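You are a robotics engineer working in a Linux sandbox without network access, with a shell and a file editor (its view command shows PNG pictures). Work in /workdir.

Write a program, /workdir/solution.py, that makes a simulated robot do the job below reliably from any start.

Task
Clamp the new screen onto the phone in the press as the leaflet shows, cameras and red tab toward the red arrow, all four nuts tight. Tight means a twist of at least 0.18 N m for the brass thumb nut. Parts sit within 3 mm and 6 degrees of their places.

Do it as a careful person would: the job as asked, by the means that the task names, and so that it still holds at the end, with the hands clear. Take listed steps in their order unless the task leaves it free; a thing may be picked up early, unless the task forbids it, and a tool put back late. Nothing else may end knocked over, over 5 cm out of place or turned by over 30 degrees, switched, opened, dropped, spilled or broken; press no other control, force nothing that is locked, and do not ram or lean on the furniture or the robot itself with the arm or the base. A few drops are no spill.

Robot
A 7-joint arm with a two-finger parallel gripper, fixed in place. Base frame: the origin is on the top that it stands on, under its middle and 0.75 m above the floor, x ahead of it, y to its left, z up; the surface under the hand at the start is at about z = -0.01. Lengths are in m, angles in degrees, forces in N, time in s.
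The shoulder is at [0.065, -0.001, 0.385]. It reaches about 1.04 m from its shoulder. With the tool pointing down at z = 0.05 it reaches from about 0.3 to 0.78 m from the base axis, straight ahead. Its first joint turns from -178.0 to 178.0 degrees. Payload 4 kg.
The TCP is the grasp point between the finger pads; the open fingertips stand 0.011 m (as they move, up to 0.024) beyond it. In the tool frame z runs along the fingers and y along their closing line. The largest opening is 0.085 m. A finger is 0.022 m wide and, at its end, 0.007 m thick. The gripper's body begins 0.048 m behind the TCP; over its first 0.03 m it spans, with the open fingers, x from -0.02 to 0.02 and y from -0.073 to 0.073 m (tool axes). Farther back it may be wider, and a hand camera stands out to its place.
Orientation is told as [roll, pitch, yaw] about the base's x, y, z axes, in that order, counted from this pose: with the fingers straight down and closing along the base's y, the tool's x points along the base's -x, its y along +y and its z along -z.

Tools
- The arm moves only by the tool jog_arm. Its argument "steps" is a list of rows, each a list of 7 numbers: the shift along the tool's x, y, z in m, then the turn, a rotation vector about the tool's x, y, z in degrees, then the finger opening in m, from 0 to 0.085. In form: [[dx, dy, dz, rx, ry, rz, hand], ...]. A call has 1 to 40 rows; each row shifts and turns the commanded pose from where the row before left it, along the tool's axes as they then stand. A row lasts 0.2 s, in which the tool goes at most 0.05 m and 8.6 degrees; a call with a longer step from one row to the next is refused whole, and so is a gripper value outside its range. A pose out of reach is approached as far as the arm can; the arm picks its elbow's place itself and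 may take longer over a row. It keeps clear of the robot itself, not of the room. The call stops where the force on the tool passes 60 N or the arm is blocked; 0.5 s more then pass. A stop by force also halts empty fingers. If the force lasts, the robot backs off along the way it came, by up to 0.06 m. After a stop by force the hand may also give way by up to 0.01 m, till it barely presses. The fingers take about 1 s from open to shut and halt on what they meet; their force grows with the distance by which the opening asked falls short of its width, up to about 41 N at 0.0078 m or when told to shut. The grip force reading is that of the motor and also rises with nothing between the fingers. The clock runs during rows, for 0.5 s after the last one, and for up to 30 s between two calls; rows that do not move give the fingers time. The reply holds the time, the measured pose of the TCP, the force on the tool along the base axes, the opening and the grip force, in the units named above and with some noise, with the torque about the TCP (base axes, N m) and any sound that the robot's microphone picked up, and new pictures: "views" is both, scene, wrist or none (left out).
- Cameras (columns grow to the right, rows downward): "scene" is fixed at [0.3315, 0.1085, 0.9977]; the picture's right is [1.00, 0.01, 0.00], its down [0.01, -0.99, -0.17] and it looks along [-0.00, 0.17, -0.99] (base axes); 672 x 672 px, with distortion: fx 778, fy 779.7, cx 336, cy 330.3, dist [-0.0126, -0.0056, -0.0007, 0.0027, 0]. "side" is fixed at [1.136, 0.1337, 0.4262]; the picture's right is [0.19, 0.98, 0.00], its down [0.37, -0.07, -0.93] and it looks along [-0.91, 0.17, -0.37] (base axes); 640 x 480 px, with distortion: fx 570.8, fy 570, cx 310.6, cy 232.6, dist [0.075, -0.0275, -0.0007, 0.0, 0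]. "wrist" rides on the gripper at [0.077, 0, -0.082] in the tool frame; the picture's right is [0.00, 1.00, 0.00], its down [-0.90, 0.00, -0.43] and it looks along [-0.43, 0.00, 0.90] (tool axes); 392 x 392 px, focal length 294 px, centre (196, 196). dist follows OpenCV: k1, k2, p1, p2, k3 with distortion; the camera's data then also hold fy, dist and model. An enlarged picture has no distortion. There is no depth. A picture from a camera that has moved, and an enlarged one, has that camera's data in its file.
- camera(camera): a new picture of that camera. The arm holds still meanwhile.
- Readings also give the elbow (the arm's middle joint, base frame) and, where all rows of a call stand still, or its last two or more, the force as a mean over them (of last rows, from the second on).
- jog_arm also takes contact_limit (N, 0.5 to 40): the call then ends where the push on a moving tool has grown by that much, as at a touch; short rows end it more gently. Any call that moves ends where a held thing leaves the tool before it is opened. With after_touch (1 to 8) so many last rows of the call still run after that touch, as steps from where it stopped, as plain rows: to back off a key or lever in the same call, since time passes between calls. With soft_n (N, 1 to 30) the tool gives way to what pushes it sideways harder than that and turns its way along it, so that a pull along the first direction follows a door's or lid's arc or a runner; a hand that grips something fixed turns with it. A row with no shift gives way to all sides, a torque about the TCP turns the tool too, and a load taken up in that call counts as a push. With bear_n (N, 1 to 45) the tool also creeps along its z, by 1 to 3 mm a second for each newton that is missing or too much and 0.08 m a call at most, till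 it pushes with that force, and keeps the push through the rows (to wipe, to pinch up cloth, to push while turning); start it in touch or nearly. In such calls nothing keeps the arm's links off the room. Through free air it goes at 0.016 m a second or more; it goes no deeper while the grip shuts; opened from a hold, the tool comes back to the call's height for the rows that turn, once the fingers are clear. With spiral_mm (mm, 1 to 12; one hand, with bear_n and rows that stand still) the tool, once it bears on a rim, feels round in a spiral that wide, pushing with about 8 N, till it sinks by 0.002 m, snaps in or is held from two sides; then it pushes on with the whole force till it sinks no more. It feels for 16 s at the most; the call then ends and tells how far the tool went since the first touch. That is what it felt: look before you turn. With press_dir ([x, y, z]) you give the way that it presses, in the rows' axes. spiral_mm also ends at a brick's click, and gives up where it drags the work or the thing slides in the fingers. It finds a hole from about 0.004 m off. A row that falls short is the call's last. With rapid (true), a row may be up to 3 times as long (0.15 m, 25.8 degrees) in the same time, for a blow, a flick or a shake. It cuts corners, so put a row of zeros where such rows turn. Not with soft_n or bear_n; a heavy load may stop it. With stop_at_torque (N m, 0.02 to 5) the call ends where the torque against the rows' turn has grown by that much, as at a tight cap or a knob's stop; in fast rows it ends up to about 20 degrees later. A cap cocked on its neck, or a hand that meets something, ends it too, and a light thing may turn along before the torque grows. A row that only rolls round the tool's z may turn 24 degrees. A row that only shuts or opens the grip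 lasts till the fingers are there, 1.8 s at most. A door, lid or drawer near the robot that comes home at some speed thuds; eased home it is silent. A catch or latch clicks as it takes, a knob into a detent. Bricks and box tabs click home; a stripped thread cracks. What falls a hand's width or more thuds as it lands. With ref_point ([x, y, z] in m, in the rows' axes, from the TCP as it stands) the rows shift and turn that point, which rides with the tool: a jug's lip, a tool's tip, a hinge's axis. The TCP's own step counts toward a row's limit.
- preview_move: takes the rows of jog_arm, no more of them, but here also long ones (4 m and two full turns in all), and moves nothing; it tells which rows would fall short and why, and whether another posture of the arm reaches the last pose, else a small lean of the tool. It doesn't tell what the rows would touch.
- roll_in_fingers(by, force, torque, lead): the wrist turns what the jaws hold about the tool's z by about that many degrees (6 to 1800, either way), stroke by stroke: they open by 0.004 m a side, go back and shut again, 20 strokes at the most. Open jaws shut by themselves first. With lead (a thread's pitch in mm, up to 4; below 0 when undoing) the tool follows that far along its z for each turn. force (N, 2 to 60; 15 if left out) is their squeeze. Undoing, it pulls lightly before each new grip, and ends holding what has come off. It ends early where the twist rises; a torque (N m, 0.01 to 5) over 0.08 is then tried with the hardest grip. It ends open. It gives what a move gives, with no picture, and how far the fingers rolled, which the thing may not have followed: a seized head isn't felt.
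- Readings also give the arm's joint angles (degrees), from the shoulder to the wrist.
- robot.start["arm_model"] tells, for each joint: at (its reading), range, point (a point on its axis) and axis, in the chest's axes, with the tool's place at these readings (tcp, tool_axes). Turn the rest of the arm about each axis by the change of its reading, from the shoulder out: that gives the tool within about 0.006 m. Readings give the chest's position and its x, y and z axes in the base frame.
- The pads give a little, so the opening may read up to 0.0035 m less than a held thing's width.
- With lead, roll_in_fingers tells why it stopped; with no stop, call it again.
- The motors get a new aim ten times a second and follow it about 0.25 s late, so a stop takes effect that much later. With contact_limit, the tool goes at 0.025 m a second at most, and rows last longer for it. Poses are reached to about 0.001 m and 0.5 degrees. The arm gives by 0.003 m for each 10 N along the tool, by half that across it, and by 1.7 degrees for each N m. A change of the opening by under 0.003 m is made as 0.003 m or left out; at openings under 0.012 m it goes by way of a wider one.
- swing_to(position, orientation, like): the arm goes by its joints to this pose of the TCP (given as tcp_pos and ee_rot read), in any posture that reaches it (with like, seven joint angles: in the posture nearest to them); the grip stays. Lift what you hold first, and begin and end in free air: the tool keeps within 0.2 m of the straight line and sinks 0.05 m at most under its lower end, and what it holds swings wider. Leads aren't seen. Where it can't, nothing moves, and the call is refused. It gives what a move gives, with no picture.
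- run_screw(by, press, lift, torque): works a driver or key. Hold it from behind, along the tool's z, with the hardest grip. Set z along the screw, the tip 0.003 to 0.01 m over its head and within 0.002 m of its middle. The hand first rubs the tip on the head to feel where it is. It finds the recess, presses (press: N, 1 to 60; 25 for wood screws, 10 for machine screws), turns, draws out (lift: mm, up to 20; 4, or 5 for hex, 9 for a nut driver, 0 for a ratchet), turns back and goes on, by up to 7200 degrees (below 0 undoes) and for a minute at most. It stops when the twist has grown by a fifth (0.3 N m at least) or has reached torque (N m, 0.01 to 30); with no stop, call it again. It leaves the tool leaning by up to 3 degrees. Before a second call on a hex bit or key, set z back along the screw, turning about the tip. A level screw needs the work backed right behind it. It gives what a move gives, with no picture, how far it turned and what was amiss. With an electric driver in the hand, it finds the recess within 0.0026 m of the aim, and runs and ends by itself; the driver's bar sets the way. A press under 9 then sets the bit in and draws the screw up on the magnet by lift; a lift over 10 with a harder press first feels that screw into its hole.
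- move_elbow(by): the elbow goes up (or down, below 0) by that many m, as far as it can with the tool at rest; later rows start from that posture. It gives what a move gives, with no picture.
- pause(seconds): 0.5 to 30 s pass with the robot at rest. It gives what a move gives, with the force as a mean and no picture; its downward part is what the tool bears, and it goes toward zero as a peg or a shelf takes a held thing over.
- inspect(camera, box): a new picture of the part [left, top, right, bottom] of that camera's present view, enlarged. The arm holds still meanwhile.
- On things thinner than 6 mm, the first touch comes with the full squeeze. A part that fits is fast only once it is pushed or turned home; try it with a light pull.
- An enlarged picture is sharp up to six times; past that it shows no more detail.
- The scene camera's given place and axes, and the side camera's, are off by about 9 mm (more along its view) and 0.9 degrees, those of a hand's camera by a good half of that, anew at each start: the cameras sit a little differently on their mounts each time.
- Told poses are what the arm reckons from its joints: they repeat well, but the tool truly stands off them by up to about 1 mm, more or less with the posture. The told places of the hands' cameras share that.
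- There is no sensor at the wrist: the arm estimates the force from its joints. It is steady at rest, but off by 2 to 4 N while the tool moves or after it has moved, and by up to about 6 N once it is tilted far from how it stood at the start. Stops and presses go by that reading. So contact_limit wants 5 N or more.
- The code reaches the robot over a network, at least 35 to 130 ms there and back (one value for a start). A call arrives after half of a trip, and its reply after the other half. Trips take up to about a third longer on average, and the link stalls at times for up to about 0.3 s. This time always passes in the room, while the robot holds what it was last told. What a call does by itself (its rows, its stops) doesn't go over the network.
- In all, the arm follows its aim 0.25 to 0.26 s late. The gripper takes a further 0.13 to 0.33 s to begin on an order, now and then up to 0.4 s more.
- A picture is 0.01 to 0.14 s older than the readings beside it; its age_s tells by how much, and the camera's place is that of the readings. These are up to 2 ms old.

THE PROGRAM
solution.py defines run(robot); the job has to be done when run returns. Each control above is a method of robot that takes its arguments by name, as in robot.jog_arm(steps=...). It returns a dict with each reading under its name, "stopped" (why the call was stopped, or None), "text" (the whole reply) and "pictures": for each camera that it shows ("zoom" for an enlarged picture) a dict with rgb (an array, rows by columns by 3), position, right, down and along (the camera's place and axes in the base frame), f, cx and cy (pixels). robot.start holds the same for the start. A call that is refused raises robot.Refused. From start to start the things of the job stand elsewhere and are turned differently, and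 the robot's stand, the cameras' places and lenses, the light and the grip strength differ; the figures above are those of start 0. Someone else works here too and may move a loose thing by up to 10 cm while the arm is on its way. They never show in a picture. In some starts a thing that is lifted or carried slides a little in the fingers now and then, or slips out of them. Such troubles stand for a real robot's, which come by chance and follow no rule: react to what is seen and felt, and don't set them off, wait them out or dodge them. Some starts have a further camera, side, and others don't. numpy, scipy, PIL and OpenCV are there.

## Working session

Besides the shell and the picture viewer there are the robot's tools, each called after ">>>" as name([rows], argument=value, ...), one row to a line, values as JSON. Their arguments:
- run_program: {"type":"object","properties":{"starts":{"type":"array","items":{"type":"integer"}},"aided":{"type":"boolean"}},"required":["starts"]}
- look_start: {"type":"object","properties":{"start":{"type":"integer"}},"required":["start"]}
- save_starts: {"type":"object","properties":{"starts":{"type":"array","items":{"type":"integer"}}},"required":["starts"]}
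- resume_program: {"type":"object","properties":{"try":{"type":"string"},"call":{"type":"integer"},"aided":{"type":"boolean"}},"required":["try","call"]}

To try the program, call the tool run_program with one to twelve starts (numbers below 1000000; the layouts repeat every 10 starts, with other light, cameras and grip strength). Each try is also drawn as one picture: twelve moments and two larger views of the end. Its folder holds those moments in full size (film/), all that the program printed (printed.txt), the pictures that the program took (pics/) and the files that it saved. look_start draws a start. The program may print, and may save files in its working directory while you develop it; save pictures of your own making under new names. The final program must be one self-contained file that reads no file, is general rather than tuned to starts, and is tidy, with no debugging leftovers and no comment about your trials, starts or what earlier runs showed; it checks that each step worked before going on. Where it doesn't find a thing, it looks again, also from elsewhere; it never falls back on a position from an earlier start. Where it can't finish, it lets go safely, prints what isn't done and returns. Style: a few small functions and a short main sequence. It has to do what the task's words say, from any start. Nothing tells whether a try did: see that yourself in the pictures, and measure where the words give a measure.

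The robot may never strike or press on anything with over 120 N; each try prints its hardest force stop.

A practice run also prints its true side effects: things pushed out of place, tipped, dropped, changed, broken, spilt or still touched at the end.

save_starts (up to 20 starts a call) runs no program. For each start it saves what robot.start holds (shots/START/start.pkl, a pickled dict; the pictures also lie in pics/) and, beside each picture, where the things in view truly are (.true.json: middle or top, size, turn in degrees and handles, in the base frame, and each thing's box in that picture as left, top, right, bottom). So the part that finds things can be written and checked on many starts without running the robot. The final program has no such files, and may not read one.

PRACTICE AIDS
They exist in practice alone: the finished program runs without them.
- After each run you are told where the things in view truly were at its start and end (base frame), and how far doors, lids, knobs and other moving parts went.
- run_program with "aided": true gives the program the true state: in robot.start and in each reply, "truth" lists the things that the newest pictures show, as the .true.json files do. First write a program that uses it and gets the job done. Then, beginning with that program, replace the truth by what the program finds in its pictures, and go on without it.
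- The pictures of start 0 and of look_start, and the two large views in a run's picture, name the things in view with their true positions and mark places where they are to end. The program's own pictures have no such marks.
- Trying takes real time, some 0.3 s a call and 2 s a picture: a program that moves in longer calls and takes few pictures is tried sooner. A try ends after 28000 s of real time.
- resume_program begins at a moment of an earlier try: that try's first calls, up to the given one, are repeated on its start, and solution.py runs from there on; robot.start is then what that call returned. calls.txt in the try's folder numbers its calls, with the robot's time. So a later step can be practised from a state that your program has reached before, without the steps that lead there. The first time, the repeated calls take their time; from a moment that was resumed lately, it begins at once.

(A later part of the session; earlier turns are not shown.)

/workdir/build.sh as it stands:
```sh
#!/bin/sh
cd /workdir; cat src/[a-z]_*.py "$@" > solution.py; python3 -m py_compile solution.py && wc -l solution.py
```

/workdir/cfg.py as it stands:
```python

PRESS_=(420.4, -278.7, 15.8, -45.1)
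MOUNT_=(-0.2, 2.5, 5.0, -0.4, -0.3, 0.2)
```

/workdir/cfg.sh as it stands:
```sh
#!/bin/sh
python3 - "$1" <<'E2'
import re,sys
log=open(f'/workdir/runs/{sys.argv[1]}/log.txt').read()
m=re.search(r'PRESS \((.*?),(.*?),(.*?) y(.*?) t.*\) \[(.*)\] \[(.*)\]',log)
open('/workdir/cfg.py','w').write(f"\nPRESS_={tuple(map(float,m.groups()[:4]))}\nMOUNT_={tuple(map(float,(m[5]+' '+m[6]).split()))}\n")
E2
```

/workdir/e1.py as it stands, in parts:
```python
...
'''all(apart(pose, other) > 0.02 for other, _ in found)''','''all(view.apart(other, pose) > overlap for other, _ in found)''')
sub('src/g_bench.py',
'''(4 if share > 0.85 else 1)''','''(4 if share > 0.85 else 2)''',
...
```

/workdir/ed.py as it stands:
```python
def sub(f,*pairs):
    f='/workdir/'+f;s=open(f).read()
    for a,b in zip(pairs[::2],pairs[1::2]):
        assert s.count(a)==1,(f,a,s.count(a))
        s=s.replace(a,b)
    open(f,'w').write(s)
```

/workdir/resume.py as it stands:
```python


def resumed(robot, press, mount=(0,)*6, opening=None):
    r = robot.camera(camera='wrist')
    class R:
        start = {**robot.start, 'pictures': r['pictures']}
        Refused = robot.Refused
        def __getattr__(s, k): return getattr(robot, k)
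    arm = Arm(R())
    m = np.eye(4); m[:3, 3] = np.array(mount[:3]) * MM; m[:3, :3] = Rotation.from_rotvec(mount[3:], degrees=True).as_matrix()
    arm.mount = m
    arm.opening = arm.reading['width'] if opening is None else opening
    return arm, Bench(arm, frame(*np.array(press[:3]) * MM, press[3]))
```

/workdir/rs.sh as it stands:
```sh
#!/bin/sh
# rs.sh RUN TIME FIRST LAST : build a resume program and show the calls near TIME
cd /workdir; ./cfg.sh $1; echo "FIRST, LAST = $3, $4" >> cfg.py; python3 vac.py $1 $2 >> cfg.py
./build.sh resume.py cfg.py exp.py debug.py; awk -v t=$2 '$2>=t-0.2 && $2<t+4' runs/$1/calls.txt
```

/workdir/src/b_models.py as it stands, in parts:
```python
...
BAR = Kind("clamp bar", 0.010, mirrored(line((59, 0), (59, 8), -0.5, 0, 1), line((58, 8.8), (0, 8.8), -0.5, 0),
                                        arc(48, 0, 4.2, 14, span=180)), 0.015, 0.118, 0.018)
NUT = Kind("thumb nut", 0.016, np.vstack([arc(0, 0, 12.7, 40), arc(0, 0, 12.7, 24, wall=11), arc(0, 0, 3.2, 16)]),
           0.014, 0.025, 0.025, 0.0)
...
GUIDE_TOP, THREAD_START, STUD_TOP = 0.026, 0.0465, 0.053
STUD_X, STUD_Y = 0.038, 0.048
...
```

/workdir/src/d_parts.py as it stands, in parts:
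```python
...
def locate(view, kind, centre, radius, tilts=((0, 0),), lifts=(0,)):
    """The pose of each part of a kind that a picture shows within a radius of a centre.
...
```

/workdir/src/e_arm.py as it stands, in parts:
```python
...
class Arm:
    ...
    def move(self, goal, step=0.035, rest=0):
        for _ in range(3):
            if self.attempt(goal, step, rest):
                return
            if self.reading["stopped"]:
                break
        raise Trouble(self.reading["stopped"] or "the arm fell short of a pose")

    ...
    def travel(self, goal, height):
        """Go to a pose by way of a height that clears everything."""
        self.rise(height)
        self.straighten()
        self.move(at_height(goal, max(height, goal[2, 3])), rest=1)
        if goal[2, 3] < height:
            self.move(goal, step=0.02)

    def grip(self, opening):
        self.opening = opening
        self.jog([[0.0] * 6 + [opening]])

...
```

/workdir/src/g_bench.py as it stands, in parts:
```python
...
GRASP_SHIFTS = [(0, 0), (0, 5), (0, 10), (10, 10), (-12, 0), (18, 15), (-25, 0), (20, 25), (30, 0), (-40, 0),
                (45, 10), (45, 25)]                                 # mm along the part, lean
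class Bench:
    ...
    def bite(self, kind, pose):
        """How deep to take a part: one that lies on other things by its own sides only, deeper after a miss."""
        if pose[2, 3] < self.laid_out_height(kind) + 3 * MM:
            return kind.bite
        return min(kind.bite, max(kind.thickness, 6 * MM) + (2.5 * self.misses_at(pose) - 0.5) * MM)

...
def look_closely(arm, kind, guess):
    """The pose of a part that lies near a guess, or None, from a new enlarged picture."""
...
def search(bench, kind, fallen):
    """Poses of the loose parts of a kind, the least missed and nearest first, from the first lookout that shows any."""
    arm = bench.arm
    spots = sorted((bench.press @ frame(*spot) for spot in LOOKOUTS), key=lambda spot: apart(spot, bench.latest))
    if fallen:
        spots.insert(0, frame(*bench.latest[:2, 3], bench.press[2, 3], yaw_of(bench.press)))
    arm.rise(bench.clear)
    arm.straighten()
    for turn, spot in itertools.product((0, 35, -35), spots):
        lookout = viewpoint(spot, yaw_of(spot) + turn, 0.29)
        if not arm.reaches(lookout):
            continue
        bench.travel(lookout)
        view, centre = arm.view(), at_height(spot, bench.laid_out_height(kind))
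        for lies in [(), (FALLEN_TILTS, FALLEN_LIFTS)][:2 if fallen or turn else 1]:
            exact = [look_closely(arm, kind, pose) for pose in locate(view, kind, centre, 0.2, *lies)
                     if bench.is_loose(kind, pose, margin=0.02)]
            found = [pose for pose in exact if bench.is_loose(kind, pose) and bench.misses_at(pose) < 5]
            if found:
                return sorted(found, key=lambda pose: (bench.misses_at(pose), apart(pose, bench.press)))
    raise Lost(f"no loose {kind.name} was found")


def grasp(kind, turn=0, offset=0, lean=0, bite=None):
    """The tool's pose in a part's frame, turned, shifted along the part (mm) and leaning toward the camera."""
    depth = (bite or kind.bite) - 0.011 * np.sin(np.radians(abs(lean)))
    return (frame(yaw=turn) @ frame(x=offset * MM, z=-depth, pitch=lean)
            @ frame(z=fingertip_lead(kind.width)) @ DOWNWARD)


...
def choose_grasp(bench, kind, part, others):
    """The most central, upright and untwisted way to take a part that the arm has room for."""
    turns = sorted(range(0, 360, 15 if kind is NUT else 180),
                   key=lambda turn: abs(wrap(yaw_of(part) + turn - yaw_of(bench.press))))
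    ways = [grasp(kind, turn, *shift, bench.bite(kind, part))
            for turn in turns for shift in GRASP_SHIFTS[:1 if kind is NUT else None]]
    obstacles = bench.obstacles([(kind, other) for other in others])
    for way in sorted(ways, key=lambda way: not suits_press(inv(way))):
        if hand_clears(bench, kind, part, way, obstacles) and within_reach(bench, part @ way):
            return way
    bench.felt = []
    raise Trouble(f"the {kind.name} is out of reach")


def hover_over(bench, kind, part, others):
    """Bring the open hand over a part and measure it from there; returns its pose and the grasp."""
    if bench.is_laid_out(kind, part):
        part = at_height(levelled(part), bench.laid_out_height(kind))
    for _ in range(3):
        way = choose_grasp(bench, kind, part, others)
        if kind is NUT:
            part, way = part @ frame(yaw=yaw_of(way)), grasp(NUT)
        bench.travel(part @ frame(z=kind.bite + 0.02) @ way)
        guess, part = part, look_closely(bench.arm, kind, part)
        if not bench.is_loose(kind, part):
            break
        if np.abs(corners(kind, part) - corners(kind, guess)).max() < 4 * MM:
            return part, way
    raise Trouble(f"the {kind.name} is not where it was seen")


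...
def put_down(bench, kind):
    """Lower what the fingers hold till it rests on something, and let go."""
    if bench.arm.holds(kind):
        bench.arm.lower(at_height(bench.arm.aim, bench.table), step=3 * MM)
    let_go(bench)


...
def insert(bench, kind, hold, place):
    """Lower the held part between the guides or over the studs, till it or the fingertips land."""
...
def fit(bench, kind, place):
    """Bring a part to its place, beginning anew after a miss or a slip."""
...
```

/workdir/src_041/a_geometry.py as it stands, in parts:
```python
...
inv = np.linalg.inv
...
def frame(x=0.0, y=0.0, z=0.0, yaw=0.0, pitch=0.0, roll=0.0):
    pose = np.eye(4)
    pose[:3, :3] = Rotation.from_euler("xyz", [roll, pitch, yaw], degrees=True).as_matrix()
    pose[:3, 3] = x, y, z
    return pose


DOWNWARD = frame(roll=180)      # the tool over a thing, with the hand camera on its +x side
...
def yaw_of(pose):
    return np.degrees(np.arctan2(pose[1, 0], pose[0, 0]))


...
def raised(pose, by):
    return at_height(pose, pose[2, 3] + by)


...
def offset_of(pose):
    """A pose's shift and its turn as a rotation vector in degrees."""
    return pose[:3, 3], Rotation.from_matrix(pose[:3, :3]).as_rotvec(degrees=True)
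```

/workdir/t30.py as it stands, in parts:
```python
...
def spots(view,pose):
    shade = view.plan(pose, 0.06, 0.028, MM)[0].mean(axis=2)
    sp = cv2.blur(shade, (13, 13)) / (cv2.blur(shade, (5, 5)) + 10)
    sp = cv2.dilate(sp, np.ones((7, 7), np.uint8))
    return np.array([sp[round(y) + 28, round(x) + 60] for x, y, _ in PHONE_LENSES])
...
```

```bash
cd /workdir && cat ed.py && python3 - <<'E'
from ed import sub
sub('src/g_bench.py',
'''    ways = [grasp(kind, turn, *shift, bench.bite(kind, part))
            for turn in turns for shift in GRASP_SHIFTS[:1 if kind is NUT else None]]
''',
'''    choices = ([(turn, 0, lean) for lean in (0, 15) for turn in turns] if kind is NUT
               else [(turn, offset, lean) for turn in turns for offset, lean in GRASP_SHIFTS])
    ways = [grasp(kind, *choice, bench.bite(kind, part)) for choice in choices]
''',
'''            part, way = part @ frame(yaw=yaw_of(way)), grasp(NUT)
''',
'''            turn = frame(yaw=yaw_of(way))
            part, way = part @ turn, inv(turn) @ way
''',
'''            exact = [look_closely(arm, kind, pose) for pose in locate(view, kind, centre, 0.2, *lies)
''',
'''            exact = [look_closely(arm, kind, pose) for pose in locate(view, kind, centre, radius, *lies)
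''',
'''    if fallen:
        spots.insert(0, frame(*bench.latest[:2, 3], bench.press[2, 3], yaw_of(bench.press)))
''',
'''    if fallen:
        spots.insert(0, frame(*bench.latest[:2, 3], bench.press[2, 3], yaw_of(bench.press)))
    radius = 0.25 if kind is NUT else 0.2
''')
E
grep -n "FOUND\|INPLACE" runs/041_start57/log.txt | head -30; tail -3 runs/041_start57/calls.txt
```

```text
def sub(f,*pairs):
    f='/workdir/'+f;s=open(f).read()
    for a,b in zip(pairs[::2],pairs[1::2]):
        assert s.count(a)==1,(f,a,s.count(a))
        s=s.replace(a,b)
    open(f,'w').write(s)
31:  47.8 FOUND black cushion (150.7,436.1,6.1 y161.59 t0.00)
54:  71.3 INPLACE black cushion [-0.3  0.2  1. ] [ 0.   0.  -0.1]
58:  73.8 FOUND phone (120.9,349.2,7.4 y-18.36 t0.00)
88:  99.0 INPLACE phone [-0.3 -0.2  0.5] [ 0.  0. -0.]
92: 101.4 FOUND new screen (92.8,265.7,2.6 y-18.33 t0.00)
144: 136.8 FOUND new screen (99.5,284.0,2.0 y-18.74 t0.00)
174: 165.3 INPLACE new screen [-0.1  0.8 -0.9] [ 0.  0. -0.]
181: 184.5 FOUND orange pad (533.4,205.4,5.3 y174.83 t0.00)
204: 207.4 INPLACE orange pad [0.1 0.2 0.8] [0. 0. 0.]
208: 209.9 FOUND pressure plate (541.0,292.9,8.8 y174.84 t0.00)
231: 231.5 INPLACE pressure plate [-0.1 -0.  -0.3] [ 0.   0.  -0.1]
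237: 234.1 FOUND clamp bar (548.2,373.1,7.6 y174.81 t0.00) (552.9,427.3,7.6 y174.87 t0.00)
274: 272.0 INPLACE clamp bar [-0.2 -1.4 -1.1] [ 0.  0. -0.]
278: 277.6 FOUND clamp bar (553.5,426.3,10.6 y174.83 t0.00)
321: 319.8 INPLACE clamp bar [-1.2  0.2 -1.1] [0.  0.  0.2]
331: 328.1 FOUND thumb nut (288.2,234.3,5.4 y0.10 t0.00) (349.4,148.8,5.5 y0.10 t0.00) (412.2,151.5,5.4 y0.10 t0.00)
353: 345.8 INPLACE thumb nut [-0.1 -0.3  0.1] [ 0.  0. -0.]
371: 508.4 FOUND thumb nut (406.0,221.5,5.4 y0.10 t0.00) (349.3,149.0,5.4 y0.10 t0.00) (412.1,151.6,5.6 y0.10 t0.00)
393: 527.3 INPLACE thumb nut [ 0.  -0.2 -0. ] [ 0.  0. -0.]
409: 692.8 FOUND thumb nut (349.4,148.9,5.5 y0.10 t0.00) (412.2,151.6,5.4 y0.10 t0.00)
431: 710.0 INPLACE thumb nut [ 0.2 -0.2  0. ] [0. 0. 0.]
445: 896.7 FOUND thumb nut (412.3,151.7,5.5 y0.10 t0.00)
467: 914.9 INPLACE thumb nut [ 0.2 -0.5  0. ] [ 0.  0. -0.]
552:1447.2 INPLACE thumb nut [-0.3 -0.3 -0. ] [ 0.  0. -0.]
554:1447.2 INPLACE thumb nut [-0.  -0.4  0. ] [0. 0. 0.]
556:1447.2 INPLACE thumb nut [0.2 0.1 0. ] [0. 0. 0.]
558:1447.2 INPLACE thumb nut [-0.3  0.1 -0.1] [0. 0. 0.]
476 1447.3 s inspect
477 1447.3 s inspect
478 1447.4 s inspect
```

```bash
cd /workdir && ./rs.sh 041_start57 319.8 7 8 && cat > e2.py <<'E'


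def run(robot):
    arm, bench = resumed(robot, PRESS_, MOUNT_)
    press = bench.press
    bench.fitted = [(BAR, press @ frame(x=x, z=0.041, yaw=90)) for x in (STUD_X, -STUD_X)]
    nut = frame(0.3494, 0.1488, 0.0055, 0)
    arm.opening = 0.035
    for target in ((0.255, 0.125),):
        goal = frame(*target, 0.0055, 0)
        way = choose_grasp(bench, NUT, goal, [])
        print('way', offset_of(way @ DOWNWARD))
        bench.travel(raised(nut @ way, 0.03)); arm.move(nut @ way, step=0.01); arm.grip(0)
        bench.travel(raised(goal @ way, 0.02)); put_down(bench, NUT)
    bench.missed = [frame(0.2882, 0.2343), frame(.412, .1515), frame(.406, .2215)]
    fit(bench, NUT, press @ frame(STUD_X, STUD_Y, THREAD_START + NUT.thickness))
    print('done')
E
./build.sh resume.py cfg.py e2.py debug.py
```

```text
1174 solution.py
276 319.8 s jog_arm
277 319.8 s inspect
278 320.0 s preview_move
279 323.3 s jog_arm
280 323.4 s camera
281 323.5 s preview_move
1175 solution.py
```

>>> resume_program(try="041_start57", call=277)

```text
start 57: the program ran to its end; ended at 374 s after 38 calls; force stops 0; side effects: pr nut3 on the floor; picture: runs/045_start57/film.png
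truly, at the start (base frame, m): black rubber cushion middle [0.151, 0.435, 0.003], turned -19.0 degrees; screenless phone middle [0.122, 0.348, 0.004], turned -19.0 degrees; new screen middle [0.094, 0.264, 0.002], turned -19.0 degrees; orange silicone pad middle [0.533, 0.204, 0.003], turned -5.0 degrees; pressure plate middle [0.541, 0.292, 0.005], turned -5.0 degrees; red clamp bar middle [0.548, 0.371, 0.005], turned -5.0 degrees; red clamp bar middle [0.553, 0.425, 0.005], turned -5.0 degrees; brass thumb nut middle [0.406, 0.22, -0.002], turned -88.0 degrees; brass thumb nut middle [0.288, 0.233, -0.002], turned 153.0 degrees; brass thumb nut middle [0.412, 0.15, -0.002], turned -64.0 degrees; brass thumb nut middle [0.349, 0.148, -0.002], turned 5.0 degrees; sleeved phone middle [0.748, 0.228, -0.001], turned 90.0 degrees
truly, at the end (base frame, m): black rubber cushion middle [0.345, 0.35, 0.008], turned 0.0 degrees; screenless phone middle [0.345, 0.35, 0.014], turned 0.0 degrees; new screen middle [0.345, 0.35, 0.019], turned 0.0 degrees; orange silicone pad middle [0.345, 0.35, 0.024], turned 0.0 degrees; pressure plate middle [0.345, 0.35, 0.032], turned 0.0 degrees; red clamp bar middle [0.384, 0.351, 0.042], turned 90.0 degrees; red clamp bar middle [0.307, 0.35, 0.042], turned 90.0 degrees; brass thumb nut middle [0.406, 0.22, -0.002], turned -88.0 degrees; brass thumb nut middle [0.383, 0.398, 0.06], turned -113.0 degrees; brass thumb nut middle [0.412, 0.15, -0.002], turned -64.0 degrees; brass thumb nut middle [0.265, 0.009, -0.742], turned 70.0 degrees; screen press leaflet middle [0.347, 0.619, 0.123], turned -1.0 degrees; grey press parts mat middle [0.542, 0.308, -0.005], turned -5.0 degrees; grey phone mat middle [0.123, 0.35, -0.005],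 turned -19.0 degrees; return label middle [0.75, 0.434, 0.043], turned 0.0 degrees; wall charger middle [0.747, 0.342, 0.001], turned 0.0 degrees
truly, parts that move: teal mailer left inner wall turns from 90 (shut) to 0 (open) degrees: 0 at the start, 0 to 0 on the way, 0 at the end
way (array([0., 0., 0.]), array([-0.,  0.,  0.]))
done
```

```bash
cd /workdir && sed -i 's/((0.255, 0.125),)/((0.205, 0.16),)/' e2.py && ./build.sh resume.py cfg.py e2.py debug.py
```

```text
1175 solution.py
```

>>> resume_program(try="041_start57", call=277)

```text
start 57: the program crashed; ended at 543 s after 451 calls; force stops 0; side effects: none; picture: runs/046_start57/film.png
truly, at the start (base frame, m): black rubber cushion middle [0.151, 0.435, 0.003], turned -19.0 degrees; screenless phone middle [0.122, 0.348, 0.004], turned -19.0 degrees; new screen middle [0.094, 0.264, 0.002], turned -19.0 degrees; orange silicone pad middle [0.533, 0.204, 0.003], turned -5.0 degrees; pressure plate middle [0.541, 0.292, 0.005], turned -5.0 degrees; red clamp bar middle [0.548, 0.371, 0.005], turned -5.0 degrees; red clamp bar middle [0.553, 0.425, 0.005], turned -5.0 degrees; brass thumb nut middle [0.406, 0.22, -0.002], turned -88.0 degrees; brass thumb nut middle [0.288, 0.233, -0.002], turned 153.0 degrees; brass thumb nut middle [0.412, 0.15, -0.002], turned -64.0 degrees; brass thumb nut middle [0.349, 0.148, -0.002], turned 5.0 degrees; sleeved phone middle [0.748, 0.228, -0.001], turned 90.0 degrees
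truly, at the end (base frame, m): black rubber cushion middle [0.345, 0.35, 0.008], turned 0.0 degrees; screenless phone middle [0.345, 0.35, 0.014], turned 0.0 degrees; new screen middle [0.345, 0.35, 0.019], turned 0.0 degrees; orange silicone pad middle [0.345, 0.35, 0.024], turned 0.0 degrees; pressure plate middle [0.345, 0.35, 0.032], turned 0.0 degrees; red clamp bar middle [0.384, 0.351, 0.042], turned 90.0 degrees; red clamp bar middle [0.307, 0.35, 0.042], turned 90.0 degrees; brass thumb nut middle [0.406, 0.22, -0.002], turned -88.0 degrees; brass thumb nut middle [0.288, 0.233, -0.002], turned 153.0 degrees; brass thumb nut middle [0.412, 0.15, -0.002], turned -64.0 degrees; brass thumb nut middle [0.205, 0.162, -0.002], turned 8.0 degrees; grey phone mat middle [0.123, 0.35, -0.005], turned -19.0 degrees; yellow scrap dish middle [0.08, -0.157, 0.008], turned 90.0 degrees; grey press parts mat middle [0.542, 0.308, -0.005], turned -5.0 degrees
way (array([0., 0., 0.]), array([-3.9, 14.7, 29.8]))
Traceback (most recent call last):
  File "solution.py", line 1171, in run
    try: real(robot)
         ~~~~^^^^^^^
  File "solution.py", line 1115, in run
    fit(bench, NUT, press @ frame(STUD_X, STUD_Y, THREAD_START + NUT.thickness))
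    ~~~^^^^^^^^^^^^^^^^^^^^^^^^^^^^^^^^^^^^^^^^^^^^^^^^^^^^^^^^^^^^^^^^^^^^^^^^^
  File "solution.py", line 991, in fit
    raise Trouble(reason)
<run_path>.Trouble: the thumb nut could not be taken by its middle
```

```bash
cd /workdir && grep -v "no reach" runs/046_start57/log.txt | cut -c1-200 | head -50
```

```text
 323.9    mv   (354.8,151.9,119.3 y30.00 t15.00) True [ 0.2  0.2 -0.4] [-0.3  0.3  0.1] [ 28  40   1 113   0  40   2] [ 0.1  0.3 -0.6] 0.0347 
 325.2    mv   (354.8,151.9,47.6 y30.00 t15.00) True [ 0.3 -0.2 -0.5] [-0.4  0.2  0. ] [ 28  50   1 113   0  30   2] [-0.3  0.4  0.9] 0.0347 
 326.6    mv   (354.8,151.9,17.6 y30.00 t15.00) True [-0.1  0.2 -0.6] [-0.2 -0.2 -0. ] [ 28  55   0 112   0  27   2] [-0.5  1.1 -0.6] 0.0347 
 327.7    grip 0 0.0239 28.8
 329.4    mv   (354.8,151.9,119.3 y30.00 t15.06) True [-0.4  0.1 -0. ] [-0.2 -0.  -0.1] [ 28  41   0 113   0  40   2] [ 0.3  0.  -2.2] 0.0239 
 331.2    mv   (210.4,163.1,119.3 y30.00 t15.00) True [-0.6  0.2  0. ] [ 0.1  0.1 -0.2] [ 40  35  -3 134  -4  24  -8] [ 0.3  1.4 -1.1] 0.0239 
 332.7    mv   (210.4,163.1,37.6 y30.00 t15.00) True [0.3 0.3 0.4] [ 0.2  0.1 -0.1] [ 39  51  -3 134  -4   9  -7] [ 0.7  0.7 -0.5] 0.0239 
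 335.0    mv L (210.5,163.1,-10.7 y30.03 t14.97) False [ -6.8   0.1 -28.4] [ 0.1  0.1 -0.1] [ 39  54  -3 133  -4   6  -7] [0.2 0.3 0. ] 0.0239 stopped in row 8: the force on the tool changed by as muc
 336.1    grip 0.0339 0.0344 0.0
 337.8    mv   (210.7,163.2,119.3 y30.05 t14.95) True [ 0.1 -0.3 -0.1] [ 0.1  0.1 -0. ] [ 40  35  -3 134  -4  24  -8] [ 0.8  1.1 -1.1] 0.0344 
 340.2    mv   (167.3,331.3,295.3 y0.10 t0.00) True [ 0.7 -0.9  0.4] [ 0.1 -0.1 -0.1] [ 74  13   3 113  -1  52 -70] [-0.4  0.4 -0.9] 0.0344 
 340.2   fit 1 (204.5,161.7,5.2 y0.10 t0.00) d [-0.1 -0.7 -0.1] [-0.  0. -0.] share 0.89
 340.2   fit 2 (287.4,235.8,5.3 y0.10 t0.00) d [ 1.9 -0.7  0. ] [-0. -0. -0.] share 0.84
 340.2   fit 4 (204.0,161.2,5.4 y0.10 t0.00) d [-0.5 -0.5  0.1] [-0.  0.  0.] share 0.99
 340.2   fit 5 (287.1,235.4,5.5 y0.10 t0.00) d [-0.3 -0.4  0.1] [-0.  0.  0.] share 1.00
 340.2 FOUND thumb nut (204.0,161.2,5.4 y0.10 t0.00) (287.1,235.4,5.5 y0.10 t0.00)
 344.0    mv   (209.4,164.3,119.3 y30.10 t15.00) True [-0.3  0.8  1.3] [-0.2 -0.3  0.1] [ 40  35  -2 134  -3  25  -9] [-0.6  0.9  1.2] 0.0344 
 345.4    mv   (209.4,164.3,51.4 y30.10 t15.00) True [-0.3  0.1  0.1] [-0.3 -0.3  0.1] [ 40  48  -3 134  -3  12  -9] [-0.2  0.8 -0.3] 0.0344 
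 345.4   fit 6 (205.1,160.8,5.3 y30.10 t0.00) d [ 0.7 -0.9  0. ] [ 0. -0. -0.] share 1.00
 346.4    mv   (210.5,163.9,35.4 y30.10 t15.00) True [ 0.  -0.7  0. ] [ 0.2 -0.  -0. ] [ 39  51  -3 133  -3   9  -8] [ 0.7 -0.1  1.7] 0.0344 
 347.9    mv L (210.5,163.9,16.6 y30.10 t15.00) True [ 0.7 -0.3  0. ] [ 0.2 -0.  -0. ] [ 39  55  -3 133  -3   6  -8] [-0.1  1.7  0.4] 0.0344 
 348.7    mv   (210.5,163.9,17.4 y30.10 t15.00) True [ 0.6 -0.2 -0.2] [ 0.2 -0.  -0. ] [ 39  54  -3 133  -3   6  -8] [-0.7  1.1 -0.1] 0.0344 
 349.8    grip 0 0.0239 28.2
 349.8 PICKED thumb nut (205.0,161.0,5.5 y30.05 t0.19) hold [-3.7 -0.  13.5] [-0. 15.  0.]
 349.8   fit 7 (204.6,161.2,5.3 y30.05 t0.19) d [-0.2  0.4 -0.2] [-0. -0.  0.] share 0.84
 349.8   HOLD [-3.8 -0.4 13.8] [-0. 15.  0.] at (204.6,161.2,5.3 y30.05 t0.19)
 351.7    mv   (210.7,164.1,119.3 y30.10 t15.00) True [ 0.1 -0.5 -0. ] [ 0.1  0.1 -0. ] [ 40  35  -3 134  -3  24  -9] [ 0.8  0.9 -1.7] 0.0239 
 352.7    mv   (211.5,164.3,119.3 y30.10 t15.00) True [-0.  -0.3  0. ] [-0.  0.  0.] [ 39  35  -3 134  -3  25  -9] [-0.7  0.2 -1.4] 0.0239 
 354.2    mv   (211.5,164.3,32.8 y30.10 t15.00) True [0.5 0.3 0.2] [-0.  0.  0.] [ 39  52  -3 133  -3   9  -8] [-0.1  0.5  0.1] 0.0239 
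 354.2 !! ASIDE
 354.2 !! carry_in the thumb nut could not be taken by its middle
 356.2    mv L (211.6,164.3,-10.7 y30.10 t15.00) False [ -6.8   0.2 -27.6] [-0.   0.1 -0. ] [ 39  54  -3 133  -3   6  -8] [0.  1.  1.7] 0.0239 stopped in row 8: the force on the tool changed by as muc
 357.2    grip 0.0339 0.0344 0.0
 358.9    mv   (211.8,164.3,119.3 y30.10 t14.97) True [-1.  -0.2 -0.3] [-0.   0.2 -0. ] [ 39  35  -3 134  -3  24  -9] [-0.9  0.6 -1.5] 0.0344 
 358.9 !! NOT IN PLACE thumb nut False
 360.9    mv   (243.0,164.1,295.3 y0.10 t0.00) True [-1.3 -0.1 -0.3] [-0.1  0.3  0. ] [ 45   0   3 129   0  50 -42] [-0.5 -0.1 -0.6] 0.0344 
 360.9   fit 8 (205.8,162.3,5.2 y0.10 t0.00) d [-0.2  0.3 -0.1] [ 0. -0. -0.] share 0.84
 360.9   fit 9 (205.3,161.6,5.4 y0.10 t0.00) d [-0.5 -0.7  0.2] [-0.  0.  0.] share 1.00
 360.9 FOUND thumb nut (205.3,161.6,5.4 y0.10 t0.00)
 364.1    mv   (210.7,158.5,119.3 y-29.90 t15.00) True [-0.7  0.8 -0.2] [-0.   0.1  0.3] [ 20  34 -10 143 -34  12 -25] [-0.2  0.   0.1] 0.0344 
 365.4    mv   (210.7,158.5,51.4 y-29.90 t15.00) True [-0.2 -0.4  0.3] [-0.1 -0.   0.3] [ 13  52 -20 142 -34  -6 -22] [-1.   0.4 -0.1] 0.0344 
 365.4   fit 10 (205.7,160.7,5.5 y-29.90 t0.00) d [ 0.8 -0.5  0.2] [-0.  0. -0.] share 1.00
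 366.5    mv   (211.1,157.6,35.6 y-29.90 t15.00) True [-0.6 -0.4  0.1] [-0.1  0.  -0.1] [ 12  56 -21 142 -33  -9 -22] [-0.2  0.3  0.1] 0.0344 
 368.1    mv L (211.1,157.6,16.7 y-29.90 t15.00) True [-0.1 -0.4 -0.3] [-0.2  0.  -0.2] [ 11  60 -21 141 -32 -12 -22] [0.5 0.2 0.2] 0.0344 
 368.8    mv   (211.1,157.6,17.6 y-29.90 t15.00) True [-0.3 -0.3 -0.5] [-0.2  0.1 -0.2] [ 11  60 -21 141 -32 -12 -22] [0.  0.3 0.3] 0.0344 
 370.2    grip 0 0.0256 29.0
 370.2 PICKED thumb nut (205.8,161.0,6.0 y-29.67 t0.14) hold [-2.7 -0.  13.3] [-0. 15.  0.]
 370.2   fit 11 (206.1,160.9,5.2 y-29.67 t0.14) d [ 0.3  0.1 -0.7] [0. 0. 0.] share 1.00
 370.2   HOLD [-2.3 -0.1 13.9] [ 0. 15. -0.] at (206.1,160.9,5.2 y-29.67 t0.14)
 372.0    mv   (211.1,157.7,119.3 y-29.84 t14.97) True [-0.6 -0.4 -1.1] [-0.   0.1 -0.1] [ 20  34 -10 143 -34  12 -25] [ 0.1  0.4 -2.4] 0.0256 
```

```bash
cd /workdir && sed -i 's/for lean in (0, 15) for turn/for lean in (0, 12) for turn/' src/g_bench.py && ./build.sh resume.py cfg.py e2.py debug.py
```

```text
1175 solution.py
```

>>> resume_program(try="041_start57", call=277)

```text
start 57: the program ran to its end; ended at 361 s after 81 calls; force stops 0; side effects: none; picture: runs/047_start57/film.png
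truly, at the start (base frame, m): black rubber cushion middle [0.151, 0.435, 0.003], turned -19.0 degrees; screenless phone middle [0.122, 0.348, 0.004], turned -19.0 degrees; new screen middle [0.094, 0.264, 0.002], turned -19.0 degrees; orange silicone pad middle [0.533, 0.204, 0.003], turned -5.0 degrees; pressure plate middle [0.541, 0.292, 0.005], turned -5.0 degrees; red clamp bar middle [0.548, 0.371, 0.005], turned -5.0 degrees; red clamp bar middle [0.553, 0.425, 0.005], turned -5.0 degrees; brass thumb nut middle [0.406, 0.22, -0.002], turned -88.0 degrees; brass thumb nut middle [0.288, 0.233, -0.002], turned 153.0 degrees; brass thumb nut middle [0.412, 0.15, -0.002], turned -64.0 degrees; brass thumb nut middle [0.349, 0.148, -0.002], turned 5.0 degrees; sleeved phone middle [0.748, 0.228, -0.001], turned 90.0 degrees
truly, at the end (base frame, m): black rubber cushion middle [0.345, 0.35, 0.008], turned 0.0 degrees; screenless phone middle [0.345, 0.35, 0.014], turned 0.0 degrees; new screen middle [0.345, 0.35, 0.019], turned 0.0 degrees; orange silicone pad middle [0.345, 0.35, 0.024], turned 0.0 degrees; pressure plate middle [0.345, 0.35, 0.032], turned 0.0 degrees; red clamp bar middle [0.384, 0.351, 0.042], turned 90.0 degrees; red clamp bar middle [0.307, 0.35, 0.042], turned 90.0 degrees; brass thumb nut middle [0.406, 0.22, -0.002], turned -88.0 degrees; brass thumb nut middle [0.288, 0.233, -0.002], turned 153.0 degrees; brass thumb nut middle [0.412, 0.15, -0.002], turned -64.0 degrees; brass thumb nut middle [0.383, 0.398, 0.06], turned 6.0 degrees; screen press leaflet middle [0.347, 0.619, 0.123], turned -1.0 degrees; grey press parts mat middle [0.542, 0.308, -0.005], turned -5.0 degrees; grey phone mat middle [0.123, 0.35, -0.005], turned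 -19.0 degrees; return label middle [0.75, 0.434, 0.043], turned 0.0 degrees; wall charger middle [0.747, 0.342, 0.001], turned 0.0 degrees
way (array([0., 0., 0.]), array([-0., 12.,  0.]))
done
```

```bash
cd /workdir && rm -rf src_048 && cp -r src src_048 && ./build.sh debug.py
```

```text
1140 solution.py
```

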